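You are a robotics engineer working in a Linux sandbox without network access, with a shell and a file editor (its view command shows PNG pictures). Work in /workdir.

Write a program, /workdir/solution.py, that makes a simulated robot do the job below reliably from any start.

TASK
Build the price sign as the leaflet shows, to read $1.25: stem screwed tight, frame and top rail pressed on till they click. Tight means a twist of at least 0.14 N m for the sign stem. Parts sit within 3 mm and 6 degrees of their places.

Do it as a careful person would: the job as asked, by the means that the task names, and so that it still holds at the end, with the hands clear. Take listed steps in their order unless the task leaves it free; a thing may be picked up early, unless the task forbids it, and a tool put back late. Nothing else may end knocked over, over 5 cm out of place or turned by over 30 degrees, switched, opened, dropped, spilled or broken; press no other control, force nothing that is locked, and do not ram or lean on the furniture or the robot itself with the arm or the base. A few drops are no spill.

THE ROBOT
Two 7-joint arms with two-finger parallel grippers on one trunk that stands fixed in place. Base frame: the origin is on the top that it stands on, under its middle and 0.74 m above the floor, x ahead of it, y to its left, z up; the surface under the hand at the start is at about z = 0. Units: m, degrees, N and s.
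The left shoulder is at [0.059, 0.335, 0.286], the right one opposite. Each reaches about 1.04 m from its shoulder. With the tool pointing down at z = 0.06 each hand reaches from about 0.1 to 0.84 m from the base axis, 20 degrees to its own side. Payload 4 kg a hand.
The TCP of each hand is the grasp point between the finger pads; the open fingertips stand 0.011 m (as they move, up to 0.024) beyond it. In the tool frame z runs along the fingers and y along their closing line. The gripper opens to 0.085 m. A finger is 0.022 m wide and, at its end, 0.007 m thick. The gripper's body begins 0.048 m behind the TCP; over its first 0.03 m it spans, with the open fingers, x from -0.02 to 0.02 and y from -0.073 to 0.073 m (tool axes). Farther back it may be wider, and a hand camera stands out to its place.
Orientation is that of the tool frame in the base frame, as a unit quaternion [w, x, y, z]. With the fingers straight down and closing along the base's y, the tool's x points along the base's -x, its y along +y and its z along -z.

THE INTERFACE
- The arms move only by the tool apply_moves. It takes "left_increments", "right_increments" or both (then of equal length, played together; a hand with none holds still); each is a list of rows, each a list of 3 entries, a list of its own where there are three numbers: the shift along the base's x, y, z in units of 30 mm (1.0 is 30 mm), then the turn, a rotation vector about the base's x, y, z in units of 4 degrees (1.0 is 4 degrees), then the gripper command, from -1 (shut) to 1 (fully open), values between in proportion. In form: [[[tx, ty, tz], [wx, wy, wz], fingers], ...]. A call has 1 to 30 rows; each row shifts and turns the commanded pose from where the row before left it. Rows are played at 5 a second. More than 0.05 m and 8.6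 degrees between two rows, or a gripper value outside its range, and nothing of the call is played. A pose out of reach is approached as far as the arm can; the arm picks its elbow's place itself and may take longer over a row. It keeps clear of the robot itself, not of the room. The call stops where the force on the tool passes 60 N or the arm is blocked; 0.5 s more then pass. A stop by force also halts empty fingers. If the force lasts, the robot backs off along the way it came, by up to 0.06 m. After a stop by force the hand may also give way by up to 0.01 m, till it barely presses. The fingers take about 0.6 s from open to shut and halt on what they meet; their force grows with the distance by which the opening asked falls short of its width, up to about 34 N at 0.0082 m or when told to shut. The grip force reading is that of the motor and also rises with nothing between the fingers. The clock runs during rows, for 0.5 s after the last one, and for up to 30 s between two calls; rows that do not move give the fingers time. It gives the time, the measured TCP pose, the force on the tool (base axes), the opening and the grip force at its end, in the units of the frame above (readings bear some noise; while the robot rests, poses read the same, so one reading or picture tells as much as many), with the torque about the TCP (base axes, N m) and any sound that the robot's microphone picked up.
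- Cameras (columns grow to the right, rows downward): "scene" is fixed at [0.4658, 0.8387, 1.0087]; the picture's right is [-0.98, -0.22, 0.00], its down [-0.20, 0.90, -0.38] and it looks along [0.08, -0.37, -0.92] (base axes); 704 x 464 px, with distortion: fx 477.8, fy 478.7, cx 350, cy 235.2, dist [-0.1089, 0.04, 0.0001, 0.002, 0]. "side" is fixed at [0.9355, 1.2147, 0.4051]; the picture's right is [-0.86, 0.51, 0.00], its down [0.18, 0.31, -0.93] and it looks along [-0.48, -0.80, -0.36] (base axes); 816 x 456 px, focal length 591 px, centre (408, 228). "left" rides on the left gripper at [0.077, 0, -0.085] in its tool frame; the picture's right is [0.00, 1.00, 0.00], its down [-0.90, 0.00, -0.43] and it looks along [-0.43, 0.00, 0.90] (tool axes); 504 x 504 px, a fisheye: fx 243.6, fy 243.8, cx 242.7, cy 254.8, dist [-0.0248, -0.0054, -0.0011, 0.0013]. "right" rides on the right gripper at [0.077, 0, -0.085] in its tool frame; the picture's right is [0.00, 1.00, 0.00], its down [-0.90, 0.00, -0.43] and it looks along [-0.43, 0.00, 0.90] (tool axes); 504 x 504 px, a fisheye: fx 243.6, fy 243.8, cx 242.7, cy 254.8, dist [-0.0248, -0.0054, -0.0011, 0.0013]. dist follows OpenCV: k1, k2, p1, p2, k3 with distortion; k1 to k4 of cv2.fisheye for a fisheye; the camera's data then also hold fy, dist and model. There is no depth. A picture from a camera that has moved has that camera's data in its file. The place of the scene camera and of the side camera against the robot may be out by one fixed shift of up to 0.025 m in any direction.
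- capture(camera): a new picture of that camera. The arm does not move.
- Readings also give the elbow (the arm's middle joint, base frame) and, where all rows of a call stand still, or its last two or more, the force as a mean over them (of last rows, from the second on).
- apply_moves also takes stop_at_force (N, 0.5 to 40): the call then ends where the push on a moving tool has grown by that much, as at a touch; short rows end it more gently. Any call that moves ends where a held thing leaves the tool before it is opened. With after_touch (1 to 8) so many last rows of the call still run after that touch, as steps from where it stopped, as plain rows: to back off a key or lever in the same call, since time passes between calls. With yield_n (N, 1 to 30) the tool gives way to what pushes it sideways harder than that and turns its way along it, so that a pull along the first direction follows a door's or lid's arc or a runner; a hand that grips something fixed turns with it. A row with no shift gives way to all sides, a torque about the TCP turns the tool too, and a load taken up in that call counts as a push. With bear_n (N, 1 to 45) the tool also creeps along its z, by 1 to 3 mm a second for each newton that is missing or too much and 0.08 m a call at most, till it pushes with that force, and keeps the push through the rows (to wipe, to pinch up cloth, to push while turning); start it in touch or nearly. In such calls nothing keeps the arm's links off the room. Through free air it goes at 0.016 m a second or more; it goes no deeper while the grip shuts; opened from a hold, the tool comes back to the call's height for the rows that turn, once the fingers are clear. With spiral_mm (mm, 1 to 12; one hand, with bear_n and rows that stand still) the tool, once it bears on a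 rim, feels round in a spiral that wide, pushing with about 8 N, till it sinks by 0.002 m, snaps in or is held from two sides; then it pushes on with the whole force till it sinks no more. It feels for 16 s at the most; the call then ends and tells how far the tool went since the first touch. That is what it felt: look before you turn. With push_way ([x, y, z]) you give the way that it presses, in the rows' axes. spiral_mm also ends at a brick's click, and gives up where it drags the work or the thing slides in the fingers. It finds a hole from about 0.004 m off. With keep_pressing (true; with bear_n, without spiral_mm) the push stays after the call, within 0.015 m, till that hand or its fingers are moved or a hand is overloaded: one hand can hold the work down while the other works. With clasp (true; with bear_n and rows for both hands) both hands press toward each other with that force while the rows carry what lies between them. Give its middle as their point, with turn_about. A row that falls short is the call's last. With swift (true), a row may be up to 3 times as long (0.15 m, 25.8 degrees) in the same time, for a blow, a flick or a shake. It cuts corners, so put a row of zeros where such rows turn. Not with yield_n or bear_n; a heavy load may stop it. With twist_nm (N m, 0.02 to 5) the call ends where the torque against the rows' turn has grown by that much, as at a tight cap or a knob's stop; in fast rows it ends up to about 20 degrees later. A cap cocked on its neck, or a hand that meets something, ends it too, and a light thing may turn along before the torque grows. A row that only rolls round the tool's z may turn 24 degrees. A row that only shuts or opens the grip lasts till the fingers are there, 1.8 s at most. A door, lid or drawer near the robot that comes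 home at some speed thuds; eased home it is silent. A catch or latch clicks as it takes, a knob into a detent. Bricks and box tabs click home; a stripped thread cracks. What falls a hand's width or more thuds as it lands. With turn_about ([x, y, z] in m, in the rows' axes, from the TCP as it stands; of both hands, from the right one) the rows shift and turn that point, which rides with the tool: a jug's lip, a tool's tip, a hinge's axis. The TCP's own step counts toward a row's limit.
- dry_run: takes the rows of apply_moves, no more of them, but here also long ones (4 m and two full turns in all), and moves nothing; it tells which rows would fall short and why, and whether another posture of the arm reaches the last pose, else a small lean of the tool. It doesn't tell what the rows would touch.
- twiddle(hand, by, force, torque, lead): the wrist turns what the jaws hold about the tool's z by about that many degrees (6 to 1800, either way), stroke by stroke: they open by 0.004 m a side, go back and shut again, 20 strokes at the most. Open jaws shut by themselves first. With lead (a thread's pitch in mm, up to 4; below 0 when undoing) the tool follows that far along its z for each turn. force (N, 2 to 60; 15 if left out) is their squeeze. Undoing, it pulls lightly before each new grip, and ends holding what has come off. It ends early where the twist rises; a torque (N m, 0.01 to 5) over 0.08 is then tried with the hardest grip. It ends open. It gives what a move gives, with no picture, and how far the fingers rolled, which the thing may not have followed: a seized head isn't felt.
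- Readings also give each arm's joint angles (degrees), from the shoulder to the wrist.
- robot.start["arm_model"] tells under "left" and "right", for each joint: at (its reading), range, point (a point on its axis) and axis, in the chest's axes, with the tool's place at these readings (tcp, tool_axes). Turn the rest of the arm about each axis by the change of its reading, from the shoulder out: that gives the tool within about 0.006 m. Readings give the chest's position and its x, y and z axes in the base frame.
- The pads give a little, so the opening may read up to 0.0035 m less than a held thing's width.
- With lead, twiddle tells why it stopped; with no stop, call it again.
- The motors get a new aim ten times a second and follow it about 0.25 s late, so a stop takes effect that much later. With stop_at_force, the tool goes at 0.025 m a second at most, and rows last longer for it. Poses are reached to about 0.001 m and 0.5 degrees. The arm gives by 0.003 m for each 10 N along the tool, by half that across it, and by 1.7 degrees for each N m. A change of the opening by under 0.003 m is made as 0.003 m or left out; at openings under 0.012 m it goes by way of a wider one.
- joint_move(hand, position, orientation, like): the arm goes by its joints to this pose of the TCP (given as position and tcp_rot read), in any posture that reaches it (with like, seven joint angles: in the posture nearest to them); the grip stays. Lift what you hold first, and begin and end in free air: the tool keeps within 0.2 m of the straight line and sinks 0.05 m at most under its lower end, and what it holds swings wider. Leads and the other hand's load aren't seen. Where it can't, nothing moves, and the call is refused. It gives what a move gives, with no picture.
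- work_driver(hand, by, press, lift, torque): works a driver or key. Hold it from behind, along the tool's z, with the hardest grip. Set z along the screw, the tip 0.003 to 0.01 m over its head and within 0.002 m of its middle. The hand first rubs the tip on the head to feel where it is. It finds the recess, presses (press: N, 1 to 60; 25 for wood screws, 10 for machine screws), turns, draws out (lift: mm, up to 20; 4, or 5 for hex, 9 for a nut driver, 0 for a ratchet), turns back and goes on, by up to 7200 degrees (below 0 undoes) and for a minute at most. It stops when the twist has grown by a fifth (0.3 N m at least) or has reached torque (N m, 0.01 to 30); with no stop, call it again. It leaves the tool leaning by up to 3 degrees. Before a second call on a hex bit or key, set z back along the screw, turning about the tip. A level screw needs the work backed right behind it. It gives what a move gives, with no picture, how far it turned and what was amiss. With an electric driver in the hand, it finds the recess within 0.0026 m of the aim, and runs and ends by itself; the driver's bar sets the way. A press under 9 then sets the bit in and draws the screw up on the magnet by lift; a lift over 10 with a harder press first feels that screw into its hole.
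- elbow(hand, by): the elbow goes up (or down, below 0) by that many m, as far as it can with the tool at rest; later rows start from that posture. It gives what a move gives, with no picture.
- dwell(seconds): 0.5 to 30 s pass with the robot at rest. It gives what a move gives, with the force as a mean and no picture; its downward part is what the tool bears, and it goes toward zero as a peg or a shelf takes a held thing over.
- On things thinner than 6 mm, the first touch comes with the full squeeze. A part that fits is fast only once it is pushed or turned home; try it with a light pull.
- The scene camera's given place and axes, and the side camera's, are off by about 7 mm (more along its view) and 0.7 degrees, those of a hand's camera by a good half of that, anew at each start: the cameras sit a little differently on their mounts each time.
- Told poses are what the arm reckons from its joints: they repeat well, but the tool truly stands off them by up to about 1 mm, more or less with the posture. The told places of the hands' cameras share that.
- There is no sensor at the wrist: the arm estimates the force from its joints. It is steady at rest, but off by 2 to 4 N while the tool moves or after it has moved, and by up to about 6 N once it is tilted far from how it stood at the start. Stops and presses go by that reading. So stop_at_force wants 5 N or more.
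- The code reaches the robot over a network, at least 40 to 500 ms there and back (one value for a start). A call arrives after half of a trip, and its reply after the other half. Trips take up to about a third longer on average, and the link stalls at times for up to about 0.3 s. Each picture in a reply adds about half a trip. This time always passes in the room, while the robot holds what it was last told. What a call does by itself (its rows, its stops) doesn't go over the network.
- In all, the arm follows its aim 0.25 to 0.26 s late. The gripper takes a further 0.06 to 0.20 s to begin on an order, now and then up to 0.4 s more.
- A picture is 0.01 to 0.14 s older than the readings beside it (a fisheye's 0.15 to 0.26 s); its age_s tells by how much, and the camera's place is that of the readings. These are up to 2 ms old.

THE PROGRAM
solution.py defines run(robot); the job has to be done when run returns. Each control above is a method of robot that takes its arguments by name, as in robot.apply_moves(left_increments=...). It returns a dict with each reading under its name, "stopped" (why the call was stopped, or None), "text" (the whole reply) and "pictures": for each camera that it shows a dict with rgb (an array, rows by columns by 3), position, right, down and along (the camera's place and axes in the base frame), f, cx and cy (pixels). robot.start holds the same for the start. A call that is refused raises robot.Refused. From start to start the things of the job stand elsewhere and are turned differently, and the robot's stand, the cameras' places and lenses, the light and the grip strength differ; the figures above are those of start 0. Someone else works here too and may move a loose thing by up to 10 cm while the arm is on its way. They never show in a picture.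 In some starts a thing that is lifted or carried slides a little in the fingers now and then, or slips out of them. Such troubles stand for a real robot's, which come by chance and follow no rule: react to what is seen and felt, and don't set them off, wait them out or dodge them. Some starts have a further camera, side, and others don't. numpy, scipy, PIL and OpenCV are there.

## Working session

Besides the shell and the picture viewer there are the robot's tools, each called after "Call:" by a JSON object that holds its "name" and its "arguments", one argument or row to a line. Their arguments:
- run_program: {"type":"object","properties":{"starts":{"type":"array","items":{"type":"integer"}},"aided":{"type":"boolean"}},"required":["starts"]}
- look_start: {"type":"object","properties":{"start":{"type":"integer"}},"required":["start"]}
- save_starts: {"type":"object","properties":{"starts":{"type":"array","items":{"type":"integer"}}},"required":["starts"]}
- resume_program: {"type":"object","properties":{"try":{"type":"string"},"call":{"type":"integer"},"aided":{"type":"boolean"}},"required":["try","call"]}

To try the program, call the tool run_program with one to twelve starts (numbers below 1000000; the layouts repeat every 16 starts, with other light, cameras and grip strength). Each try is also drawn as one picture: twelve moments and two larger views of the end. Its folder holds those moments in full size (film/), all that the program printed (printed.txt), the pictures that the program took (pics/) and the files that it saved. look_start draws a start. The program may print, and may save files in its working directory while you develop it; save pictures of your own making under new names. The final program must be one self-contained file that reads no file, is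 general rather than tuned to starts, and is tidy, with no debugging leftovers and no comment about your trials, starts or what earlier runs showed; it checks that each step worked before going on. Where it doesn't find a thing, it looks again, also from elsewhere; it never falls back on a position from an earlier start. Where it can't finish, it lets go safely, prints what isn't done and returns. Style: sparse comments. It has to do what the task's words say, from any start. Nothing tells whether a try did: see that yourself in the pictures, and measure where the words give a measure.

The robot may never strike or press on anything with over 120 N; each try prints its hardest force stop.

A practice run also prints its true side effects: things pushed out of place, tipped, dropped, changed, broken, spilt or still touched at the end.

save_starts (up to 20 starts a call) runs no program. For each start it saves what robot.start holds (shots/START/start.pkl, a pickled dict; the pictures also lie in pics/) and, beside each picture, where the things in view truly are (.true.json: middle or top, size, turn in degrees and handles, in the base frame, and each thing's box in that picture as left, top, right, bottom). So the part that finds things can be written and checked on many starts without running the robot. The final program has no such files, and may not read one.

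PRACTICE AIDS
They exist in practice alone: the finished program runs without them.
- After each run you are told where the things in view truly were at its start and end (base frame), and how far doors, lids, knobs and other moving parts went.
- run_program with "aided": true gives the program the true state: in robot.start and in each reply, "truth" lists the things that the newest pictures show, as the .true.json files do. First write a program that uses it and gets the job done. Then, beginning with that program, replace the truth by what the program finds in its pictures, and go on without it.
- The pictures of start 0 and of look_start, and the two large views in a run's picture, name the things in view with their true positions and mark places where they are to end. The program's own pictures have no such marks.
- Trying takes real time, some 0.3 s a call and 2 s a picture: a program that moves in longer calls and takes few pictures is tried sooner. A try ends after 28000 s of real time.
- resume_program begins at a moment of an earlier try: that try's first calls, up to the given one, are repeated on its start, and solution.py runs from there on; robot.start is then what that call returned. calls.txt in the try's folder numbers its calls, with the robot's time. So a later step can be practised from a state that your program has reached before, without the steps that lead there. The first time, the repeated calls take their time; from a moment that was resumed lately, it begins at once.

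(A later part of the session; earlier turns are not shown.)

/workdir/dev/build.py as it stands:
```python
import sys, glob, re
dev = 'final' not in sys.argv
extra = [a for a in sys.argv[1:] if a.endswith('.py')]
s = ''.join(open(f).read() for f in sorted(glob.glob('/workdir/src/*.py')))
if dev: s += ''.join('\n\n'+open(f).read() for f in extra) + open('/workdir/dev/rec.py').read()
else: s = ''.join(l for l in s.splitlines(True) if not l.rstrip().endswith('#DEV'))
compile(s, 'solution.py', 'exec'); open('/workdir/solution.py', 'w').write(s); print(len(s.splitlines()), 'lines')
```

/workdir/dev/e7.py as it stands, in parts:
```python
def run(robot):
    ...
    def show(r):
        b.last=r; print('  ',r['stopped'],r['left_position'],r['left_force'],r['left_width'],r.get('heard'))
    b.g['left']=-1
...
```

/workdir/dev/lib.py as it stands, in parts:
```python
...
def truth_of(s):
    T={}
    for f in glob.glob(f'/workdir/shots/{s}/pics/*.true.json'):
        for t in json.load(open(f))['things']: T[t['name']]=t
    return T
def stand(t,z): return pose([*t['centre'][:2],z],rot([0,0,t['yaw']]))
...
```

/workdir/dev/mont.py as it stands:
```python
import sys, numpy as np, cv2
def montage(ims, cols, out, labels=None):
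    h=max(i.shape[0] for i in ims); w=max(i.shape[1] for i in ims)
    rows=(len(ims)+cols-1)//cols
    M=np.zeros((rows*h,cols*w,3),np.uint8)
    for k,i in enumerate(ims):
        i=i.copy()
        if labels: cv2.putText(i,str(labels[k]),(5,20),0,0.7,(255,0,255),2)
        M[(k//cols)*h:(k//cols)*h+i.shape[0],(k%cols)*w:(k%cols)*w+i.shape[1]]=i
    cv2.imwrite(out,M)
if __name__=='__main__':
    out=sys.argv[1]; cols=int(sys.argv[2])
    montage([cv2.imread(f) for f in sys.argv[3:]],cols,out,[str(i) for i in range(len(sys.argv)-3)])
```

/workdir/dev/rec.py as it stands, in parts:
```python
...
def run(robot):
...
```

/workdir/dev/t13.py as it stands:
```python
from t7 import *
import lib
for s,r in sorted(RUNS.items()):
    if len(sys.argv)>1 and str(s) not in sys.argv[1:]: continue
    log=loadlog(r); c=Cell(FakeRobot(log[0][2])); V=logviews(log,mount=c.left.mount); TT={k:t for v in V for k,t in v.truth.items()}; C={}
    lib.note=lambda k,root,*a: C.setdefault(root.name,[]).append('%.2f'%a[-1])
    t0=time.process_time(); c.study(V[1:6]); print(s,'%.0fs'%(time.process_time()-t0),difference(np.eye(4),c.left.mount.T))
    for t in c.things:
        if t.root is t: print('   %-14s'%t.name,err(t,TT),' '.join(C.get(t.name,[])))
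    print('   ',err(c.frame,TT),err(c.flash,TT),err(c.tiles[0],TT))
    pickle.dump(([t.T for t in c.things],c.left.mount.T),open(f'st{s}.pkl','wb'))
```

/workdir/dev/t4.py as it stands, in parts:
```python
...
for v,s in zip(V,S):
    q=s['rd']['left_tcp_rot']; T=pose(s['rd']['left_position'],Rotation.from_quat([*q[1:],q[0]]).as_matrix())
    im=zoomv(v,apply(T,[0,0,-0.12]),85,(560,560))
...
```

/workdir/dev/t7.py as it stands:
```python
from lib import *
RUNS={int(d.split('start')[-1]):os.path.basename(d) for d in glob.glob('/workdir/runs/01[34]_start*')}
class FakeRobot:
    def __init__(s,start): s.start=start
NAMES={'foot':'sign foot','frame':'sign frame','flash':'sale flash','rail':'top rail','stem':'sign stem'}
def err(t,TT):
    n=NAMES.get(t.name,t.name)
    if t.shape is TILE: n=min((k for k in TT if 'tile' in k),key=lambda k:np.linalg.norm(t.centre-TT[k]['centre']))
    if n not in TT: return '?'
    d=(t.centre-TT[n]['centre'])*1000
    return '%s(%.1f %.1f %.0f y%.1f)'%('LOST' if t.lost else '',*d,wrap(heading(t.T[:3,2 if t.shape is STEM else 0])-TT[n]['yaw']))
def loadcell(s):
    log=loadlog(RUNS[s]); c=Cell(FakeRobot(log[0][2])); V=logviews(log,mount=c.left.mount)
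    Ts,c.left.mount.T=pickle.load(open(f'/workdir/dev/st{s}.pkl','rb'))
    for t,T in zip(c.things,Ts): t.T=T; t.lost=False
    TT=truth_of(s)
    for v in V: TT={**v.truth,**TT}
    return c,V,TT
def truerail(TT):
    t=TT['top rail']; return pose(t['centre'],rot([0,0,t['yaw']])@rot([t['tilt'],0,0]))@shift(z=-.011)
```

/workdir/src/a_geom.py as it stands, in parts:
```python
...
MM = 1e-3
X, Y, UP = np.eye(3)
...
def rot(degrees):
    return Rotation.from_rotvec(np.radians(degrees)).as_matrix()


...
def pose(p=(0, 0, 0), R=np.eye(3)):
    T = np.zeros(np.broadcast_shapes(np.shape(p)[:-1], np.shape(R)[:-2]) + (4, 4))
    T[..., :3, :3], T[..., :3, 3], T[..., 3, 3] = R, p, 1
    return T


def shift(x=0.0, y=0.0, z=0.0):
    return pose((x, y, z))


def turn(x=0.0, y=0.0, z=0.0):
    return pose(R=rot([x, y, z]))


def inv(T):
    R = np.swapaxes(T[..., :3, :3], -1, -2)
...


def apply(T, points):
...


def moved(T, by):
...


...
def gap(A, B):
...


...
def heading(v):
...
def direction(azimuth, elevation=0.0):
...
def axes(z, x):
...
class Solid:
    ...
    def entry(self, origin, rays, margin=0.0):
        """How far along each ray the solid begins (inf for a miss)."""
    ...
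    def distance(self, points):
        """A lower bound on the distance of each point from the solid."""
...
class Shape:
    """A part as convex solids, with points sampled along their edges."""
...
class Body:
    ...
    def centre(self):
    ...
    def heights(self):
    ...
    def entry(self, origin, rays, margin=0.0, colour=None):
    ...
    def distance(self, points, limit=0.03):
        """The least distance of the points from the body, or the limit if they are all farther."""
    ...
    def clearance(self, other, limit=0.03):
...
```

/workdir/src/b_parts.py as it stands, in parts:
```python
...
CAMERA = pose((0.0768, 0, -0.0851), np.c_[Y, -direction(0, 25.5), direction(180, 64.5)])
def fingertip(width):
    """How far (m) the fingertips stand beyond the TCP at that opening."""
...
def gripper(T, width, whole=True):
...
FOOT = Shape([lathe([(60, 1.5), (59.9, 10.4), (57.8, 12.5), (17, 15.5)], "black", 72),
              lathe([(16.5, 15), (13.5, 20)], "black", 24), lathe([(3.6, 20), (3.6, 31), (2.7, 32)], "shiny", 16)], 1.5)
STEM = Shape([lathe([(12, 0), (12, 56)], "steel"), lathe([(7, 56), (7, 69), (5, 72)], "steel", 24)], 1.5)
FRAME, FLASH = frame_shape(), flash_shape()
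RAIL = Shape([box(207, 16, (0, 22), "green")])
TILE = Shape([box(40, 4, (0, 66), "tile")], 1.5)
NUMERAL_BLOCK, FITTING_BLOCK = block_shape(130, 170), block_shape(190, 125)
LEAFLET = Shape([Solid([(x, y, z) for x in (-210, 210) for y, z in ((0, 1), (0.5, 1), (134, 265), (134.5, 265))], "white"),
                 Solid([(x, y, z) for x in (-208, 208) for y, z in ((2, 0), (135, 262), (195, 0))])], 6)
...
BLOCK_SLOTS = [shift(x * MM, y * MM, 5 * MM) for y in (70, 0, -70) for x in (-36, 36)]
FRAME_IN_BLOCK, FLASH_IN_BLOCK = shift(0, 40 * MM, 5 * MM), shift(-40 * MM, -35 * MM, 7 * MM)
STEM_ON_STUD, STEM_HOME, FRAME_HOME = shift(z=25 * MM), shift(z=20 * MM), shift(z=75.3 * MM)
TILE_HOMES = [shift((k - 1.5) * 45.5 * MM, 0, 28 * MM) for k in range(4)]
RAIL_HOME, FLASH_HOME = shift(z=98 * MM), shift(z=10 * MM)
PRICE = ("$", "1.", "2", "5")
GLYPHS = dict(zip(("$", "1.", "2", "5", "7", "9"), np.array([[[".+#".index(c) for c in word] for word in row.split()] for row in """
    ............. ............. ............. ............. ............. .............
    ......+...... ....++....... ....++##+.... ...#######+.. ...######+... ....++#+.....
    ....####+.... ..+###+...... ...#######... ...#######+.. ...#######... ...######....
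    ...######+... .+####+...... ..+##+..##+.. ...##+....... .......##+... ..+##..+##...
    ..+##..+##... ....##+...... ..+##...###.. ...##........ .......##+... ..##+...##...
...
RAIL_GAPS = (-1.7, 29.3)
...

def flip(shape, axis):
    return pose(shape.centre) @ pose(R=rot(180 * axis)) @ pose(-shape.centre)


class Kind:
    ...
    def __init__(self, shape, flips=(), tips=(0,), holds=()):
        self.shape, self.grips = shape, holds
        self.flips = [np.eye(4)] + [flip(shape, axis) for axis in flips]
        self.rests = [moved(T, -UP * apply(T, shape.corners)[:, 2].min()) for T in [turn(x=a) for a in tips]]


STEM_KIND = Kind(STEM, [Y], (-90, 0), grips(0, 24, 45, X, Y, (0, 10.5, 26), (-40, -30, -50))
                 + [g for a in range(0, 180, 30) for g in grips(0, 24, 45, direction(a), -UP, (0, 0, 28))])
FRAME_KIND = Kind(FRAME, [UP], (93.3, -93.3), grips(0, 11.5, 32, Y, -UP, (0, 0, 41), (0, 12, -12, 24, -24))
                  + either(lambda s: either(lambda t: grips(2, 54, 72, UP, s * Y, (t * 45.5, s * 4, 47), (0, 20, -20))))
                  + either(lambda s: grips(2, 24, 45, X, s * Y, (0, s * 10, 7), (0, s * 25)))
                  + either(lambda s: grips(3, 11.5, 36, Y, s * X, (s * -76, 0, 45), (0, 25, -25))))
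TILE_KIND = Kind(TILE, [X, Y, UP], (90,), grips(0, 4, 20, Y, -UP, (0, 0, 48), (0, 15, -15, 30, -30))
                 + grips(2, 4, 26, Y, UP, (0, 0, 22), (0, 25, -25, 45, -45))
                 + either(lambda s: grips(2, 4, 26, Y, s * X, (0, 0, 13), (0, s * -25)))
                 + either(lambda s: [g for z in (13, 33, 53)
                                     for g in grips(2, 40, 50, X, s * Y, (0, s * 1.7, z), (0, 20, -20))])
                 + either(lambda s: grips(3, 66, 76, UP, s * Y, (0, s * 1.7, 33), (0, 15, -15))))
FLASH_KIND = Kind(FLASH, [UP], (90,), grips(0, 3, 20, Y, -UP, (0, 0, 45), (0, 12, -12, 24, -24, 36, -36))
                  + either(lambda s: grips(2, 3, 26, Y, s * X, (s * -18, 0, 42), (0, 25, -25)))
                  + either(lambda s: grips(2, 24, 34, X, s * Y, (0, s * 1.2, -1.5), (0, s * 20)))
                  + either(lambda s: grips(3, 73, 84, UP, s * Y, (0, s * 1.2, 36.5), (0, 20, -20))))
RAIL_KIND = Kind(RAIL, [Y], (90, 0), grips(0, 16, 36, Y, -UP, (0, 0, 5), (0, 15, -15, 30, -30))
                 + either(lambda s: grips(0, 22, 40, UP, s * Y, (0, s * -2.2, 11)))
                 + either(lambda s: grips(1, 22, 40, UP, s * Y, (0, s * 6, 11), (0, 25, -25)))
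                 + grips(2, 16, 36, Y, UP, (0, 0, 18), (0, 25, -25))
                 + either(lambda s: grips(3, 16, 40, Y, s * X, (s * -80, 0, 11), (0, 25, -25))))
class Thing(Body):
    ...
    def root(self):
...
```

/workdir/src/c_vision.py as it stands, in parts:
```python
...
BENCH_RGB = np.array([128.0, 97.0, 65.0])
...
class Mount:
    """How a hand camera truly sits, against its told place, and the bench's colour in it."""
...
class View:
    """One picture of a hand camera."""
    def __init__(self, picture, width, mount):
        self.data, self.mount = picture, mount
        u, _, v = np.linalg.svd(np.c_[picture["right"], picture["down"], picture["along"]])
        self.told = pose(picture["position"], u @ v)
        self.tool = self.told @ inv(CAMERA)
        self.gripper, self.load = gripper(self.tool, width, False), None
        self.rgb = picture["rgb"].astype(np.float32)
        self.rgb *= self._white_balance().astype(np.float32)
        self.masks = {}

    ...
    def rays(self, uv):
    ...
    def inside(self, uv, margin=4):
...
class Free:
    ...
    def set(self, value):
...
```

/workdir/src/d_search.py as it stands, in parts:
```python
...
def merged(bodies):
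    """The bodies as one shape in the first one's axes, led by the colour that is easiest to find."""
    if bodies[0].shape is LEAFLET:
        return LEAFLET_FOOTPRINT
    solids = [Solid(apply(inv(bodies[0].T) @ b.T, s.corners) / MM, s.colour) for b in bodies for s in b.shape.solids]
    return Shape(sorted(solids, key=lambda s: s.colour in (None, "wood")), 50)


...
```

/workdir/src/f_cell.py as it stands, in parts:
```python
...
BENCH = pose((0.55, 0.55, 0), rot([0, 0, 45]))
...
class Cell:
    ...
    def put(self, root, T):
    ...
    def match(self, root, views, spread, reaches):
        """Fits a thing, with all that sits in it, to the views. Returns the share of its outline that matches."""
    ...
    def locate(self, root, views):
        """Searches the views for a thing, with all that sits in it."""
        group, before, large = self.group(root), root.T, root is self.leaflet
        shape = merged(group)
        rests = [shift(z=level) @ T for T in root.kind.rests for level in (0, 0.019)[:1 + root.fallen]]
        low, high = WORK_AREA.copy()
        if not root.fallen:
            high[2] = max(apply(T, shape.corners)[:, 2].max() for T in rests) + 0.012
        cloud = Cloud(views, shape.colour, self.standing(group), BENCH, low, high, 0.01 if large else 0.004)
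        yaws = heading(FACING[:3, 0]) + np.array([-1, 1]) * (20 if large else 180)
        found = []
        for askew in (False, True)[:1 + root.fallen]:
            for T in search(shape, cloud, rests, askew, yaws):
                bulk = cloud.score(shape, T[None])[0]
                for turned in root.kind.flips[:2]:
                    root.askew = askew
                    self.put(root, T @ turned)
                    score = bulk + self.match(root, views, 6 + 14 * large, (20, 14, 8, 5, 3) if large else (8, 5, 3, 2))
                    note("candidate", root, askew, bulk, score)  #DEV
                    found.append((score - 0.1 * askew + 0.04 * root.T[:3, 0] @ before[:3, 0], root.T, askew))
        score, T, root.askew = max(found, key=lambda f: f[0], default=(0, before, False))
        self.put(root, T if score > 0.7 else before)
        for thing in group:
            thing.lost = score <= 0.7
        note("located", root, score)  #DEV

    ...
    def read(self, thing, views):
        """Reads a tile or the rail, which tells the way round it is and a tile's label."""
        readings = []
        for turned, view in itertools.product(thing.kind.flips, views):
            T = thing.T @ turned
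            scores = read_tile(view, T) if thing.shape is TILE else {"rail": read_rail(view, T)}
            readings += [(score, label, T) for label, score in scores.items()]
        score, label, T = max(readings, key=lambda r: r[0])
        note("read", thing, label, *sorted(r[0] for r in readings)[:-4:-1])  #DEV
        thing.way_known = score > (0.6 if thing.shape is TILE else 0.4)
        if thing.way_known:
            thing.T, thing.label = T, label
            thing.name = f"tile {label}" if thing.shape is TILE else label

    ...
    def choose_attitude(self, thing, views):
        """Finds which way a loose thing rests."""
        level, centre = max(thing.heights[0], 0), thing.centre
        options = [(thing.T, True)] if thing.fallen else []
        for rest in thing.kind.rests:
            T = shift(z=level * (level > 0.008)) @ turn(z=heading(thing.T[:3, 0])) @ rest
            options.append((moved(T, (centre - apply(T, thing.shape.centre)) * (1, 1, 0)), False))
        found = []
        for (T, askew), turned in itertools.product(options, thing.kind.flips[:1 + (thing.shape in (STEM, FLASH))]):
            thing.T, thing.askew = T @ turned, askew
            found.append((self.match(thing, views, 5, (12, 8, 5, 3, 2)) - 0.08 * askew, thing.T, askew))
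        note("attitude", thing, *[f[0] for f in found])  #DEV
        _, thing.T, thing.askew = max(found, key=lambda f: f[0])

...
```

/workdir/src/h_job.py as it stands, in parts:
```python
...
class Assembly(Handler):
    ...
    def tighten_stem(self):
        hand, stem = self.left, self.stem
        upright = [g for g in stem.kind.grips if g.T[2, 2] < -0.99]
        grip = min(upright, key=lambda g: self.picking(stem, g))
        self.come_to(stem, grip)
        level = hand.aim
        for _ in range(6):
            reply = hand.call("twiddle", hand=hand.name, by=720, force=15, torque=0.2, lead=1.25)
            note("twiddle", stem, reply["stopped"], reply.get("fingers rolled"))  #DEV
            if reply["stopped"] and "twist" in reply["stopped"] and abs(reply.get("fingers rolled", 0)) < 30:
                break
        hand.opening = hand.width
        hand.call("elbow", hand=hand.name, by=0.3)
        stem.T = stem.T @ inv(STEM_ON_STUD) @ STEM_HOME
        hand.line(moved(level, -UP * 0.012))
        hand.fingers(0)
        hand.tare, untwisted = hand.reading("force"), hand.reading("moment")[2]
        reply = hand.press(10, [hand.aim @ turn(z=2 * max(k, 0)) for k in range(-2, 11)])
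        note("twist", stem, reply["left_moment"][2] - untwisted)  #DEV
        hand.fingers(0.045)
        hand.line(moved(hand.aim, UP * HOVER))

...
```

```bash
    line = '#%d %s %s: %s%s' % (len(LOG) - 1, what, thing.name, ' '.join('%.2f' % v if isinstance(v, float) else str(v) for v in values), e)
    open('notes.txt', 'a').write(line + '\n')

_run, _init = run, Cell.__init__
def _remember(self, robot):
    global JOB
    JOB = self; _init(self, robot)
Cell.__init__ = _remember
def snapshot():
    ix = lambda t: JOB.things.index(t) if t else None
    return dict(things=[{**{k: v for k, v in vars(t).items() if k not in ('shape', 'kind', 'seat', 'origin')}, 'seat': ix(t.seat)} for t in JOB.things],
                hands=[dict(mount=h.mount.T, gain=h.mount.gain, aim=h.aim, opening=h.opening, tare=h.tare, hold=h.hold, load=ix(h.load), grip=vars(h.grip) if h.grip else None) for h in JOB.hands],
                job={k: (v.copy() if isinstance(v, (set, list)) else v) for k, v in vars(JOB).items() if k in ('surveys', 'done')})
def restore(job, s):
    for t, d in zip(job.things, s['things']):
        vars(t).update(d); t.seat = None if d['seat'] is None else job.things[d['seat']]
    for h, d in zip(job.hands, s['hands']):
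        h.mount.T, h.mount.gain, h.aim, h.opening, h.tare, h.hold = d['mount'], d['gain'], d['aim'], d['opening'], d['tare'], d['hold']
        h.load = None if d['load'] is None else job.things[d['load']]; h.grip = Grip(**d['grip']) if d['grip'] else None
    vars(job).update(s['job'])
def run(robot):
    import pickle, traceback, time
    def slim(r):
        if 'truth' in r and r['pictures']: TRUTH.clear(); TRUTH.update({t['name']: t for t in r['truth']})
        return {**r, "pictures": {c: {k: v for k, v in p.items() if k != "rgb"} for c, p in r["pictures"].items()}}
    class Proxy:
        start, Refused = robot.start, robot.Refused
        def __getattr__(self, name):
            def f(**kw):
                STATES[len(LOG) - 1] = snapshot()
                try:
                    r = getattr(robot, name)(**kw)
                except robot.Refused as e:
                    LOG.append((name, kw, str(e))); raise
                LOG.append((name, kw, slim(r))); return r
            return f
    LOG.append(("start", {}, slim(robot.start)))
    t0 = time.time()
    try:
        _run(Proxy())
    except Exception:
        print(traceback.format_exc()[-900:])
    finally:
        STATES[len(LOG) - 1] = snapshot()
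        pickle.dump(LOG, open("log.pkl", "wb")); pickle.dump(STATES, open("states.pkl", "wb"))
        print("REAL %.0f s, CPU %.0f s, SIM %.0f s" % (time.time() - t0, time.process_time(), JOB.reply['t']))
E
python - <<'E'
p='/workdir/dev/lib.py'; s=open(p).read()
s=s.replace("from mont import montage","from mont import montage\ndef note(what,thing,*v): print('  ',what,thing.name,*['%.2f'%x if isinstance(x,float) else x for x in v])")
open(p,'w').write(s)
p='/workdir/dev/t13.py'; s=open(p).read()
s=s.replace("lib.note=lambda k,root,a,b: C.setdefault(root.name,[]).append('%.2f+%.2f'%(a,b))","lib.note=lambda k,root,*a: C.setdefault(root.name,[]).append('%.2f'%a[-1])")
open(p,'w').write(s)
E
cd dev; export OMP_NUM_THREADS=1 OPENBLAS_NUM_THREADS=1; python t13.py 0 1 2 3 4 > /tmp/a.txt & python t13.py 5 7 8 10 13 > /tmp/b.txt; wait; cat /tmp/a.txt /tmp/b.txt | grep -E "leaflet|LOST|block" | cut -c1-120; cd ..; python dev/build.py
```

```text
   leaflet        (3.8 -0.6 -1 y-0.0) 0.88 0.47 0.63 0.92
   fitting block  (1.7 -0.1 -1 y-0.5) 0.98 0.69 1.32 0.71 0.72 0.62 1.36
   numeral block  (1.5 -0.3 -1 y0.2) 1.22 1.22 0.81 0.81 0.74 0.74 1.26
   leaflet        (-0.4 -1.5 -0 y0.0) 1.00 0.96 0.71 1.04
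   fitting block  (-2.0 0.1 -0 y0.3) 0.95 0.66 1.34 0.71 1.33 0.70 1.38
   numeral block  (-1.8 1.2 -1 y-0.4) 1.30 1.30 0.82 0.82 0.81 0.81 1.34
   leaflet        (0.9 -2.3 -1 y0.2) 0.49 0.85 0.47 0.89
   fitting block  (0.6 0.0 -1 y-0.1) 0.97 0.69 1.37 0.72 1.34 0.69 1.41
   numeral block  (-0.8 1.8 -0 y0.2) 1.29 1.29 0.82 0.82 0.61 0.61 1.33
   leaflet        (3.6 -2.7 -1 y0.2) 1.11 1.08 0.80 1.15
   fitting block  (0.3 0.8 -0 y-0.0) 0.89 0.62 1.13 0.66 0.67 0.54 1.17
   numeral block  (-0.1 0.9 -0 y-0.4) 1.31 1.31 1.17 1.17 0.83 0.83 1.35
   leaflet        (2.2 1.0 -1 y0.2) 0.98 0.67 0.43 1.02
   fitting block  (0.6 -0.3 -1 y-0.2) 0.97 0.71 0.92 0.63 1.31 0.71 1.35
   numeral block  (0.8 -0.2 -1 y-0.3) 1.13 1.13 0.71 0.71 0.75 0.75 1.17
   leaflet        (-0.3 -3.5 -1 y0.2) 0.87 0.81 0.81 0.91
   fitting block  (1.1 -2.1 -0 y-0.4) 0.74 0.52 0.97 0.57 0.94 0.55 1.00
   numeral block  (-0.7 -1.9 -1 y-0.5) 1.03 1.03 0.68 0.68 0.50 0.50 1.07
   leaflet        (2.8 0.5 -1 y0.9) 0.94 0.52 0.63 0.98
   fitting block  (-0.6 1.9 -1 y0.2) 0.98 0.70 1.35 0.73 1.05 0.67 1.39
   numeral block  (-0.2 1.0 -1 y0.0) 1.31 1.31 0.86 0.86 0.64 0.64 1.35
   leaflet        (3.8 -2.0 -1 y0.3) 1.07 0.75 1.02 1.11
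   fitting block  (1.5 1.0 -0 y0.1) 0.92 0.67 1.22 0.69 0.87 0.60 1.26
   numeral block  (0.8 1.3 -1 y0.3) 1.14 1.14 0.75 0.75 0.57 0.57 1.18
   leaflet        (1.7 1.0 -1 y-0.3) 1.01 0.85 0.77 1.05
   fitting block  (1.7 -0.9 -0 y-0.4) 0.95 0.69 0.75 0.62 1.24 0.70 1.28
   numeral block  (0.1 -0.5 -1 y-0.5) 1.02 1.02 0.64 0.64 0.64 0.64 1.06
   leaflet        (4.4 -1.1 -1 y0.2) 1.06 0.70 0.95 1.10
   fitting block  (0.5 1.8 -1 y0.4) 1.03 0.72 1.51 0.78 0.79 0.65 1.55
   numeral block  (1.8 1.0 -1 y-0.4) 1.30 1.30 0.89 0.89 0.61 0.61 1.34
1459 lines
```

```bash
cd /workdir; python - <<'E'
p='src/d_search.py'; s=open(p).read()
s=s.replace("""    return Shape(sorted(solids, key=lambda s: s.colour in (None, "wood")), 50)
""","""    shape = Shape(sorted(solids, key=lambda s: s.colour in (None, "wood")), 50)
    lead = np.vstack([s.corners for s in solids if s.colour == shape.colour])
    shape.centre = (lead.min(0) + lead.max(0)) / 2
    return shape
""")
open(p,'w').write(s)
p='src/b_parts.py'; s=open(p).read()
s=s.replace("""        self.shape, self.grips = shape, holds
        self.flips = [np.eye(4)] + [flip(shape, axis) for axis in flips]
""","""        self.shape, self.flips, self.grips = shape, flips, holds
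""").replace('''def flip(shape, axis):
    return pose(shape.centre) @ pose(R=rot(180 * axis)) @ pose(-shape.centre)
''','''def flipped(shape, T, about):
    """The pose, and the pose turned over about each of these axes through the shape's middle."""
    return [T] + [T @ pose(shape.centre, rot(180 * axis)) @ pose(-shape.centre) for axis in about]
''')
open(p,'w').write(s)
p='src/f_cell.py'; s=open(p).read()
s=s.replace("""                for turned in root.kind.flips[:2]:
                    root.askew = askew
                    self.put(root, T @ turned)
""","""                for turned in flipped(shape, T, root.kind.flips[:1]):
                    root.askew = askew
                    self.put(root, turned)
""").replace("""        for turned, view in itertools.product(thing.kind.flips, views):
            T = thing.T @ turned
""","""        for T, view in itertools.product(flipped(thing.shape, thing.T, thing.kind.flips), views):
""").replace("""        for (T, askew), turned in itertools.product(options, thing.kind.flips[:1 + (thing.shape in (STEM, FLASH))]):
            thing.T, thing.askew = T @ turned, askew
            found.append((self.match(thing, views, 5, (12, 8, 5, 3, 2)) - 0.08 * askew, thing.T, askew))
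""","""        for T, askew in options:
            for turned in flipped(thing.shape, T, [Y] * (thing.shape in (STEM, FLASH))):
                thing.T, thing.askew = turned, askew
                found.append((self.match(thing, views, 5, (12, 8, 5, 3, 2)) - 0.08 * askew, thing.T, askew))
""")
open(p,'w').write(s)
E
cd dev; export OMP_NUM_THREADS=1 OPENBLAS_NUM_THREADS=1; python t13.py 4 10 | grep -E "LOST|block" | cut -c1-120; cd ..; python dev/build.py
```

```text
   fitting block  (0.6 -0.3 -0 y-0.2) 0.97 1.36 0.91 1.30 1.29 0.90 1.40
   numeral block  (0.8 -0.2 -1 y-0.3) 1.13 1.13 0.71 0.71 0.75 0.75 1.17
   fitting block  (1.7 -0.9 -1 y-0.4) 0.95 1.30 0.71 1.24 1.23 0.87 1.34
   numeral block  (0.1 -0.5 -1 y-0.5) 1.02 1.02 0.64 0.64 0.64 0.64 1.06
1462 lines
```

Call:
{"name": "run_program", "arguments": {
  "starts": [1,8],
  "aided": true
}}

```text
start 1: the program ran to its end; ended at 18 s after 11 calls; force stops 0; side effects: none; picture: runs/015_start1/film.png
truly, at the start (base frame, m): sign foot middle [0.619, 0.431, 0.016], turned -151.0 degrees; sale flash middle [0.791, 0.645, 0.044], turned -145.0 degrees; dollar tile middle [0.399, 0.307, 0.038], turned -143.0 degrees; numeral one tile middle [0.498, 0.294, 0.038], turned -143.0 degrees; numeral two tile middle [0.441, 0.251, 0.038], turned -143.0 degrees; numeral five tile middle [0.415, 0.406, 0.038], turned -143.0 degrees; sign stem middle [0.696, 0.687, 0.012], turned 74.0 degrees; sign frame middle [0.802, 0.561, 0.059], turned -145.0 degrees; top rail middle [0.586, 0.705, 0.008], turned 25.0 degrees; numeral nine tile middle [0.357, 0.363, 0.038], turned -143.0 degrees; numeral seven tile middle [0.456, 0.35, 0.038], turned -143.0 degrees; orange t-shirt middle [0.089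, 0.135, 0.035], its own corners (two of the hem, then the upper outer ends) [[0.007, 0.193, 0.002], [0.052, 0.114, 0.001], [0.088, 0.036, 0.001], [0.12, 0.222, 0.001]], the middle of its top edge [0.185, 0.094, 0.01], 22% lying open; numeral block middle [0.428, 0.328, 0.01], turned -143.0 degrees
truly, at the end (base frame, m): sign foot middle [0.619, 0.431, 0.016], turned -151.0 degrees; sale flash middle [0.791, 0.645, 0.044], turned -145.0 degrees; dollar tile middle [0.399, 0.307, 0.038], turned -143.0 degrees; numeral one tile middle [0.498, 0.294, 0.038], turned -143.0 degrees; numeral two tile middle [0.441, 0.251, 0.038], turned -143.0 degrees; numeral five tile middle [0.415, 0.406, 0.038], turned -143.0 degrees; sign stem middle [0.696, 0.687, 0.012], turned 74.0 degrees; sign frame middle [0.802, 0.561, 0.059], turned -145.0 degrees; top rail middle [0.586, 0.705, 0.008], turned 25.0 degrees; numeral nine tile middle [0.357, 0.363, 0.038], turned -143.0 degrees; numeral seven tile middle [0.456, 0.35, 0.038], turned -143.0 degrees; orange t-shirt middle [0.089, 0.135, 0.035], its own corners (two of the hem, then the upper outer ends) [[0.007, 0.193, 0.002], [0.052, 0.114, 0.001], [0.088, 0.036, 0.001], [0.12, 0.222, 0.001]], the middle of its top edge [0.185, 0.094, 0.01], 22% lying open; numeral block middle [0.428, 0.328, 0.01], turned -143.0 degrees
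^^^^^^^^^^^^^^^^^
  File "solution.py", line 935, in look_from
    way = self.route(T[k]) if cost[k] < np.inf and self.clearance(T[k]) > 0.025 else None
                                                   ~~~~~~~~~~~~~~^^^^^^
  File "solution.py", line 797, in clearance
    return min(a.clearance(b) for a in self.bodies(T) for b in self.cell.obstacles(self))
  File "solution.py", line 797, in <genexpr>
    return min(a.clearance(b) for a in self.bodies(T) for b in self.cell.obstacles(self))
                                                               ~~~~~~~~~~~~~~~~~~~^^^^^^
  File "solution.py", line 998, in obstacles
    return [*SURROUNDINGS, *self.standing(), *other.bodies(other.aim)] + [UNSEEN] * self.leaflet.lost
                                                                         ~~~~~~~~~^~~~~~~~~~~~~~~~~~~
TypeError: can't multiply sequence by non-int of type 'numpy.bool'

REAL 33 s, CPU 12 s, SIM 18 s

start 8: the program ran to its end; ended at 21 s after 11 calls; force stops 0; side effects: none; picture: runs/015_start8/film.png
truly, at the start (base frame, m): sign foot middle [0.496, 0.518, 0.016], turned -33.0 degrees; sale flash middle [0.711, 0.632, 0.044], turned -126.0 degrees; dollar tile middle [0.359, 0.357, 0.038], turned -132.0 degrees; numeral one tile middle [0.459, 0.365, 0.038], turned -132.0 degrees; numeral two tile middle [0.411, 0.311, 0.038], turned -132.0 degrees; numeral five tile middle [0.354, 0.458, 0.038], turned -132.0 degrees; sign stem middle [0.591, 0.69, 0.012], turned -131.0 degrees; sign frame middle [0.749, 0.556, 0.059], turned -126.0 degrees; top rail middle [0.66, 0.674, 0.011], turned -135.0 degrees; numeral seven tile middle [0.406, 0.411, 0.038], turned -132.0 degrees; numeral nine tile middle [0.306, 0.404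, 0.038], turned -132.0 degrees; numeral block middle [0.383, 0.384, 0.01], turned -132.0 degrees; orange t-shirt middle [0.089, 0.135, 0.035], its own corners (two of the hem, then the upper outer ends) [[0.007, 0.193, 0.002], [0.052, 0.114, 0.001], [0.088, 0.036, 0.001], [0.12, 0.222, 0.001]], the middle of its top edge [0.185, 0.094, 0.01], 22% lying open; leaflet middle [0.716, 0.276, 0.133], turned -142.0 degrees; fitting block middle [0.716, 0.579, 0.01], turned -126.0 degrees
truly, at the end (base frame, m): sign foot middle [0.496, 0.518, 0.016], turned -33.0 degrees; sale flash middle [0.711, 0.632, 0.044], turned -126.0 degrees; dollar tile middle [0.359, 0.357, 0.038], turned -132.0 degrees; numeral one tile middle [0.459, 0.365, 0.038], turned -132.0 degrees; numeral two tile middle [0.411, 0.311, 0.038], turned -132.0 degrees; numeral five tile middle [0.354, 0.458, 0.038], turned -132.0 degrees; sign stem middle [0.591, 0.69, 0.012], turned -131.0 degrees; sign frame middle [0.749, 0.556, 0.059], turned -126.0 degrees; top rail middle [0.66, 0.674, 0.011], turned -135.0 degrees; numeral seven tile middle [0.406, 0.411, 0.038], turned -132.0 degrees; numeral nine tile middle [0.306, 0.404, 0.038], turned -132.0 degrees; numeral block middle [0.383, 0.384, 0.01], turned -132.0 degrees; orange t-shirt middle [0.089, 0.135, 0.035], its own corners (two of the hem, then the upper outer ends) [[0.007, 0.193, 0.002], [0.052, 0.114, 0.001], [0.088, 0.036, 0.001], [0.12, 0.222, 0.001]], the middle of its top edge [0.185, 0.094, 0.01], 22% lying open; fitting block middle [0.716, 0.579, 0.01], turned -126.0 degrees
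^^^^^^^^^^^^^^^^^
  File "solution.py", line 935, in look_from
    way = self.route(T[k]) if cost[k] < np.inf and self.clearance(T[k]) > 0.025 else None
                                                   ~~~~~~~~~~~~~~^^^^^^
  File "solution.py", line 797, in clearance
    return min(a.clearance(b) for a in self.bodies(T) for b in self.cell.obstacles(self))
  File "solution.py", line 797, in <genexpr>
    return min(a.clearance(b) for a in self.bodies(T) for b in self.cell.obstacles(self))
                                                               ~~~~~~~~~~~~~~~~~~~^^^^^^
  File "solution.py", line 998, in obstacles
    return [*SURROUNDINGS, *self.standing(), *other.bodies(other.aim)] + [UNSEEN] * self.leaflet.lost
                                                                         ~~~~~~~~~^~~~~~~~~~~~~~~~~~~
TypeError: can't multiply sequence by non-int of type 'numpy.bool'

REAL 35 s, CPU 13 s, SIM 20 s
```

```bash
cd /workdir; sed -i 's/ + \[UNSEEN\] \* self.leaflet.lost/ + ([UNSEEN] if self.leaflet.lost else [])/' src/f_cell.py; python dev/build.py
```

```text
1462 lines
```

Call:
{"name": "run_program", "arguments": {
  "starts": [1],
  "aided": true
}}

```text
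start 1: the program ran to its end; ended at 36 s after 15 calls; force stops 0; side effects: none; picture: runs/016_start1/film.png
truly, at the start (base frame, m): sign foot middle [0.619, 0.431, 0.016], turned -151.0 degrees; sale flash middle [0.791, 0.645, 0.044], turned -145.0 degrees; dollar tile middle [0.399, 0.307, 0.038], turned -143.0 degrees; numeral one tile middle [0.498, 0.294, 0.038], turned -143.0 degrees; numeral two tile middle [0.441, 0.251, 0.038], turned -143.0 degrees; numeral five tile middle [0.415, 0.406, 0.038], turned -143.0 degrees; sign stem middle [0.696, 0.687, 0.012], turned 74.0 degrees; sign frame middle [0.802, 0.561, 0.059], turned -145.0 degrees; top rail middle [0.586, 0.705, 0.008], turned 25.0 degrees; numeral nine tile middle [0.357, 0.363, 0.038], turned -143.0 degrees; numeral seven tile middle [0.456, 0.35, 0.038], turned -143.0 degrees; orange t-shirt middle [0.089, 0.135, 0.035], its own corners (two of the hem, then the upper outer ends) [[0.007, 0.193, 0.002], [0.052, 0.114, 0.001], [0.088, 0.036, 0.001], [0.12, 0.222, 0.001]], the middle of its top edge [0.185, 0.094, 0.01], 22% lying open; numeral block middle [0.428, 0.328, 0.01], turned -143.0 degrees
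truly, at the end (base frame, m): sign foot middle [0.619, 0.431, 0.016], turned -151.0 degrees; sale flash middle [0.791, 0.645, 0.044], turned -145.0 degrees; dollar tile middle [0.399, 0.307, 0.038], turned -143.0 degrees; numeral one tile middle [0.498, 0.294, 0.038], turned -143.0 degrees; numeral two tile middle [0.441, 0.251, 0.038], turned -143.0 degrees; numeral five tile middle [0.415, 0.406, 0.038], turned -143.0 degrees; sign stem middle [0.696, 0.687, 0.012], turned 74.0 degrees; sign frame middle [0.802, 0.561, 0.059], turned -145.0 degrees; top rail middle [0.586, 0.705, 0.008], turned 25.0 degrees; fitting block middle [0.779, 0.593, 0.01], turned -145.0 degrees; loop hook middle [0.877, 0.871, 0.031], turned 135.0 degrees; loop hook middle [0.836, 0.912, 0.031], turned 135.0 degrees; loop hook middle [0.918, 0.83, 0.031], turned 135.0 degrees; square post middle [0.946, 0.784, 0.083], turned -135.0 degrees; hook block middle [0.9, 0.829, 0.023], turned 135.0 degrees; square post middle [0.98, 0.75, 0.083], turned -135.0 degrees
Traceback (most recent call last):
  File "solution.py", line 1456, in run
    _run(Proxy())
    ~~~~^^^^^^^^^
  File "solution.py", line 1399, in run
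    job.set_stem()
    ~~~~~~~~~~~~^^
  File "solution.py", line 1299, in set_stem
    home = self.fetch(self.stem, self.foot, homes)
  File "solution.py", line 1246, in fetch
    raise Trouble(f"the {thing.name} can't be gripped where it is")
<run_path>.Trouble: the stem can't be gripped where it is

REAL 53 s, CPU 12 s, SIM 36 s
```

```bash
cd /workdir; cat > dev/mock.py <<'E'
"""Kinematic stand-in for the robot: checks program logic and planning, not physics."""
from t7 import *
import lib, traceback
RGB={'black':(35,35,37),'steel':(190,190,195),'shiny':(200,200,200),'white':(205,205,205),'wood':(200,170,120),'tile':(215,175,20),'orange':(215,105,25),'green':(45,125,65),None:(150,120,80)}
LABEL={'dollar':'$','one':'1.','two':'2','five':'5','seven':'7','nine':'9'}
class Mock:
    class Refused(Exception): pass
    def __init__(s,k,events=(),seed=0):
        s.start=pickle.load(open(f'/workdir/shots/{k}/start.pkl','rb')); T=truth_of(k); s.B={}; s.events=list(events); s.rng=np.random.default_rng(seed); s.n=0; s.t=0; s.pics=0
        for n,sh,z in (('sign foot',FOOT,0),('sign frame',FRAME,.005),('numeral block',NUMERAL_BLOCK,0)): s.B[n.replace('sign ','')]=Body(sh,stand(T[n],z))
        s.B['fitting block']=Body(FITTING_BLOCK,s.B['frame'].T@inv(FRAME_IN_BLOCK)); s.B['flash']=Body(FLASH,s.B['fitting block'].T@FLASH_IN_BLOCK)
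        for n in T:
            if n.endswith('tile'): s.B['tile '+LABEL[n.split()[-2]]]=Body(TILE,stand(T[n],.005))
        s.B['rail']=Body(RAIL,truerail(T)); t=T['sign stem']; s.B['stem']=Body(STEM,pose(t['centre'],axes(direction(t['yaw']),direction(t['yaw']+90)))@shift(z=-.036))
        t=T.get('leaflet',{'centre':[.78,.28],'yaw':-135}); s.B['leaflet']=Body(LEAFLET,stand(t,0)@shift(y=-LEAFLET.centre[1]))
        s.T={h:pose(s.start[h+'_position'],Rotation.from_quat(np.roll(s.start[h+'_tcp_rot'],-1)).as_matrix()) for h in('left','right')}
        s.w={h:.0852 for h in s.T}; s.held={h:None for h in s.T}; s.hold={}; s.lift=0; s.bumps=set()
    def state(s,**k):
        r={'t':s.t,'stopped':None,'pictures':{},**k}
        for h,T in s.T.items(): r.update({h+'_position':T[:3,3],h+'_tcp_rot':np.roll(Rotation.from_matrix(T[:3,:3]).as_quat(),1),h+'_width':s.w[h],h+'_force':[0,0,0],h+'_moment':[0,0,k.get('mz',0)]})
        return r
    def home(s,n):
        B=s.B; b=B[n]; F=B['frame'].T
        if n=='stem': return [B['foot'].T@STEM_ON_STUD]
        if n=='frame': return [B['foot'].T@shift(z=.004)@FRAME_HOME,B['fitting block'].T@FRAME_IN_BLOCK]
        if n=='rail': return [F@shift(z=.004)@RAIL_HOME]
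        if n=='flash': return [B['rail'].T@FLASH_HOME,B['fitting block'].T@FLASH_IN_BLOCK]
        return [F@h for h in TILE_HOMES]+[B['numeral block'].T@h for h in BLOCK_SLOTS]
    def over(s,n):
        b=s.B[n]
        for H in s.home(n):
            for T in flipped(b.shape,b.T,[Y]*(b.shape is TILE)):
                if np.linalg.norm((T-H)[:2,3])<.003 and T[2,2]>.995 and -.02<T[2,3]-H[2,3]<.045: return T[2,3]-H[2,3]
    def drop(s,n,how=None):
        b=s.B[n]; z=s.over(n)
        if z is not None and how is None: b.T=moved(b.T,-UP*z); return
        kind={TILE:TILE_KIND,STEM:STEM_KIND,FRAME:FRAME_KIND,RAIL:RAIL_KIND,FLASH:FLASH_KIND}[b.shape]; c=b.centre; x0=b.T[:3,0]
        if how is None and b.heights[0]<.004: b.T=moved(b.T,-UP*b.heights[0]); return
        for k in range(3000):
            yaw=heading(x0)+s.rng.normal()*25 if n=='frame' else s.rng.uniform(0,360)
            T=turn(z=yaw)@kind.rests[s.rng.integers(len(kind.rests))]; T=flipped(b.shape,T,kind.flips if n not in('frame','stem') else [])[s.rng.integers(1+len(kind.flips)*(n not in('frame','stem')))]
            b.T=moved(T,(c+s.rng.normal(size=3)*(.02+k*1e-4)-apply(T,b.shape.centre))*(1,1,0)+UP*.0195*(how=='block'))
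            if all(b.clearance(o)>.0002 for o in s.B.values() if o is not b) and apply(inv(BENCH),b.centre)[1]<.11 and (how!='block' or min(s.B[m].distance(b.centre[None]) for m in('numeral block','fitting block'))<.004): break
        print('  MOCK dropped',n,b.centre,b.T[2,:3])
    def step(s,h,T,guard=False):
        n=s.held[h]; stop=False
        if n:
            b=s.B[n]; z0=b.T[2,3]; b.T=T@s.hold[h]; z=s.over(n); z=b.heights[0] if z is None else z
            if z<0 and guard: T=moved(T,-UP*z); b.T=T@s.hold[h]; stop=True
            if b.T[2,3]>z0+1e-4: s.lift+=b.T[2,3]-z0
        s.T[h]=T; g=gripper(T,max(s.w[h],0))
        for m,o in s.B.items():
            if m!=n and g.clearance(o)<-.0015 and m not in s.held.values():
                if guard and s.w[h]<.001: stop=True
                elif (h,m) not in s.bumps: s.bumps.add((h,m)); print('  MOCK BUMP',h,m,s.n)
        for e in s.events:
            if e[0]=='slip' and n==e[1] and s.lift>e[2] and list(s.held.values()).count(n)==1:
                s.events.remove(e); s.held[h]=None; s.w[h]=0; s.drop(n,e[3]); return 'the held thing left the tool'
            if e[0]=='move' and h=='left' and np.linalg.norm(s.B[e[1]].centre-T[:3,3])<e[2] and s.pics>5:
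                s.events.remove(e); G=[s.B[e[1]]]+[o for m,o in s.B.items() if m not in s.held.values() and m!=e[1] and s.B[e[1]].shape in(FOOT,NUMERAL_BLOCK,FITTING_BLOCK) and s.B[e[1]].distance(o.centre[None]*(1,1,0)+UP*.005)<0]; T0=[o.T for o in G]
                for _ in range(500):
                    D=pose(G[0].centre*(1,1,0)+direction(s.rng.uniform(0,360))*s.rng.uniform(.03,.1),rot(UP*s.rng.normal()*10))@pose(-G[0].centre*(1,1,0))
                    for o,t in zip(G,T0): o.T=D@t
                    if all(a.clearance(o)>.005 for a in G for o in s.B.values() if o not in G) and apply(inv(BENCH),G[0].centre)[1]<.1: break
                    for o,t in zip(G,T0): o.T=t
                print('  MOCK moved',e[1],(G[0].T-T0[0])[:2,3]); break
        return 'touch' if stop else None
    def grip(s,h,w):
        if s.held[h] and w>s.w[h]:
            n=s.held[h]; s.held[h]=None
            if n not in s.held.values(): s.drop(n)
        if not s.held[h]:
            if w<s.w[h]-1e-3:
                for n,b in s.B.items():
                    P=apply(s.T[h],np.array([(x,y,z) for x in(-.009,0,.009) for y in np.arange(-s.w[h]/2,s.w[h]/2,.0005) for z in np.linspace(-.008,fingertip(s.w[h]),16)]))
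                    q=apply(inv(b.T),P); inside=np.min([so.distance(q) for so in b.shape.solids],0)<0
                    if inside.any():
                        y=apply(inv(s.T[h]),P[inside])[:,1]
                        if np.ptp(y)>w:
                            if n not in s.held.values(): b.T=moved(b.T,-s.T[h][:3,1]*(y.max()+y.min())/2); s.lift=0
                            s.held[h]=n; s.hold[h]=inv(s.T[h])@b.T; s.w[h]=np.ptp(y)+.0005; return
            s.w[h]=w
    def apply_moves(s,left_increments=None,right_increments=None,stop_at_force=None,bear_n=None,**k):
        s.n+=1; h='left' if left_increments else 'right'; stopped=None; extra={}
        for d,w,g in left_increments or right_increments:
            assert np.linalg.norm(d)*.03<=.05 and np.linalg.norm(w)*4<=8.6,(d,w)
            s.grip(h,(g+1)/2*.085); s.t+=.2; T=s.T[h]
            stopped=s.step(h,pose(T[:3,3]+np.array(d)*.03,rot(np.array(w)*4)@T[:3,:3]),bool(stop_at_force))
            if stopped: break
        if bear_n and bear_n>15:
            n=s.held[h] or 'rail'; H=s.B['foot'].T@FRAME_HOME if n=='frame' else s.B['frame'].T@RAIL_HOME; z=s.B[n].T[2,3]-H[2,3]
            if .001<z<.008: s.B[n].T=moved(s.B[n].T,-UP*z); s.T[h]=moved(s.T[h],-UP*z); extra['heard']='snap'
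        if bear_n==10: extra['mz']=.33
        s.t+=.7; return s.state(stopped=stopped,**extra)
    def twiddle(s,hand,**k):
        s.n+=1; b=s.B['stem']; z=b.T[2,3]-.02; b.T=moved(b.T,-UP*min(z,.0025)); s.T[hand]=moved(s.T[hand],-UP*min(z,.0025)); s.w[hand]=.036; s.t+=50
        return s.state(stopped='the twist at the wrist rose' if z<.0026 else None,**{'fingers rolled':min(z,.0025)*288000})
    def elbow(s,**k): s.n+=1; return s.state()
    def dwell(s,**k): s.n+=1; return s.state()
    def capture(s,camera):
        s.n+=1; s.pics+=1; C=s.T[camera]@CAMERA; p={**s.start['pictures'][camera],'position':C[:3,3],'right':C[:3,0],'down':C[:3,1],'along':C[:3,2],'rgb':np.zeros((504,504,3),np.uint8)}
        v=View(p,.05,Mount()); uv=np.indices((504,504))[::-1].reshape(2,-1).T+s.rng.uniform(-.4,.4,(504*504,2)); rays=v.rays(uv); eye=C[:3,3]
        t=np.where(rays[:,2]<-.01,-eye[2]/np.minimum(rays[:,2],-.01),9); q=apply(inv(BENCH),eye+rays*t[:,None]); im=np.where(((q[:,1]<.14)&(q[:,1]>-.46))[:,None],BENCH_RGB,(190,175,150))
        for n,b in [*s.B.items()]+[(h,gripper(s.T[h],s.w[h],h!=camera)) for h in s.T]:
            o=apply(inv(b.T),eye); r=rays@b.T[:3,:3]; c=b.shape.centre-o; near=np.flatnonzero(c@c-(r@c)**2<b.shape.radius**2); r=r[near]
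            for so in b.shape.solids:
                e=so.entry(o,r); k=np.flatnonzero((e<t[near])&(e>.03))
                if not len(k): continue
                P=o+r[k]*e[k,None]; N=so.planes[(P@so.planes[:,:3].T+so.planes[:,3]).argmax(1),:3]; col=np.tile(np.array(RGB['black' if n in s.T else so.colour],float),(len(k),1)); P=P/MM
                if b.shape is TILE:
                    if n[-1]=='$': col[:]=(175,25,25)
                    i,j=np.round((60-P[:,2])/3).astype(int),np.round((P[:,0]+15)/2.5).astype(int); ink=np.pad(GLYPHS[n[5:]],9)[i+9,j+9]/2*(N[:,1]<-.9)
                    col+=ink[:,None]*(np.array((220,220,220) if n[-1]=='$' else (25,25,25))-col)
                if b.shape is RAIL:
                    x=-P[:,0]*N[:,1]; ink=(np.abs(N[:,1])>.9)*(np.abs(x)<67)*(np.abs(P[:,2]-11)<6.5)*(np.abs(x[:,None]-RAIL_GAPS).min(1)>2.3)*.7; col+=ink[:,None]*(220-col)
                im[near[k]]=col*(.8+.2*(N@b.T[2,:3]))[:,None]; t[near[k]]=e[k]
        p['rgb']=np.clip(cv2.GaussianBlur(im.reshape(504,504,3),(0,0),.7)+s.rng.normal(size=(504,504,3))*2,0,255).astype(np.uint8); s.last=p['rgb']
        return {'pictures':{camera:p},'stopped':None}
    def verdict(s):
        B=s.B; F=B['frame'].T; bad=[n for n,H in [('stem',B['foot'].T@STEM_HOME),('frame',B['foot'].T@FRAME_HOME),('rail',F@RAIL_HOME),('flash',B['rail'].T@FLASH_HOME)] if gap(B[n].T,H)[0]>.003 or B[n].T[2,2]<.99]
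        return bad+[l for l,h in zip(PRICE,TILE_HOMES) if gap(B['tile '+l].T,F@h)[0]>.003 or gap(B['tile '+l].T,F@h)[1]>6]
if __name__=='__main__':
    verbose='-v' in sys.argv
    for a in [a for a in sys.argv[1:] if a!='-v']:
        k,*ev=a.split(','); ev=[e.split(':') for e in ev]; seed=int(k.split('.')[1]) if '.' in k else 0; k=int(k.split('.')[0])
        m=Mock(k,[(e[0],e[1].replace('_',' '),float(e[2]),(e+['flat'])[3]) for e in ev],seed); t0=time.process_time(); L=[]
        lib.note=lambda what,th,*v: L.append('#%d %s %s '%(m.n,what,th.name)+' '.join('%.2f'%x if isinstance(x,float) else str(x) for x in v))
        print('==',a,flush=True)
        try: run(m)
        except Exception: print(''.join(traceback.format_exc().splitlines(True)[-7:])[-600:],*L[-4:],sep='\n')
        open(f'/tmp/mock_{a}.txt','w').write('\n'.join(L))
        print('   BAD' if m.verdict() else '   OK',m.verdict(),'calls',m.n,'pics',m.pics,'sim %.0f cpu %.0f'%(m.t,time.process_time()-t0),flush=True)
E
cd dev; export OMP_NUM_THREADS=1 OPENBLAS_NUM_THREADS=1; python mock.py 1 > /tmp/a.txt & python mock.py 8 > /tmp/b.txt; wait; cat /tmp/a.txt /tmp/b.txt; tail -5 ../runs/016_start1/notes.txt
```

```text
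== 1
    job.set_stem()
    ~~~~~~~~~~~~^^
  File "/workdir/src/h_job.py", line 8, in set_stem
    home = self.fetch(self.stem, self.foot, homes)
  File "/workdir/src/g_handling.py", line 94, in fetch
    raise Trouble(f"the {thing.name} can't be gripped where it is")
lib.Trouble: the stem can't be gripped where it is

#11 candidate stem False 0.58 1.57
#11 located stem 1.80
#15 attitude stem 0.98 0.56 0.08 0.13
#15 follow stem 0.96 0.02 0.00 -0.07 0.00 0.06 -0.00
   BAD ['stem', 'frame', 'rail', 'flash', '$', '1.', '2', '5'] calls 15 pics 7 sim 25 cpu 13
== 8
    job.set_stem()
    ~~~~~~~~~~~~^^
  File "/workdir/src/h_job.py", line 8, in set_stem
    home = self.fetch(self.stem, self.foot, homes)
  File "/workdir/src/g_handling.py", line 94, in fetch
    raise Trouble(f"the {thing.name} can't be gripped where it is")
lib.Trouble: the stem can't be gripped where it is

#11 candidate stem False 0.62 1.17
#11 located stem 1.75
#15 attitude stem 0.99 0.56 0.15 0.13
#15 follow stem 0.97 -0.03 0.00 -0.01 0.00 0.03 -0.00
   BAD ['stem', 'frame', 'rail', 'flash', '$', '1.', '2', '5'] calls 15 pics 7 sim 24 cpu 13
#11 candidate stem: False 0.54 0.57
#11 candidate stem: False 0.54 0.65
#11 located stem: 1.08 ERR 2.3 -0.4 0.0 y0.4
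#15 attitude stem: 0.60 0.44 0.16 0.19 ERR -1.3 5.9 24.0 y-89.7
#15 follow stem: 0.70 -0.82 0.00 0.32 0.00 0.35 -0.00 ERR -0.7 -0.2 0.0 y-0.8
```

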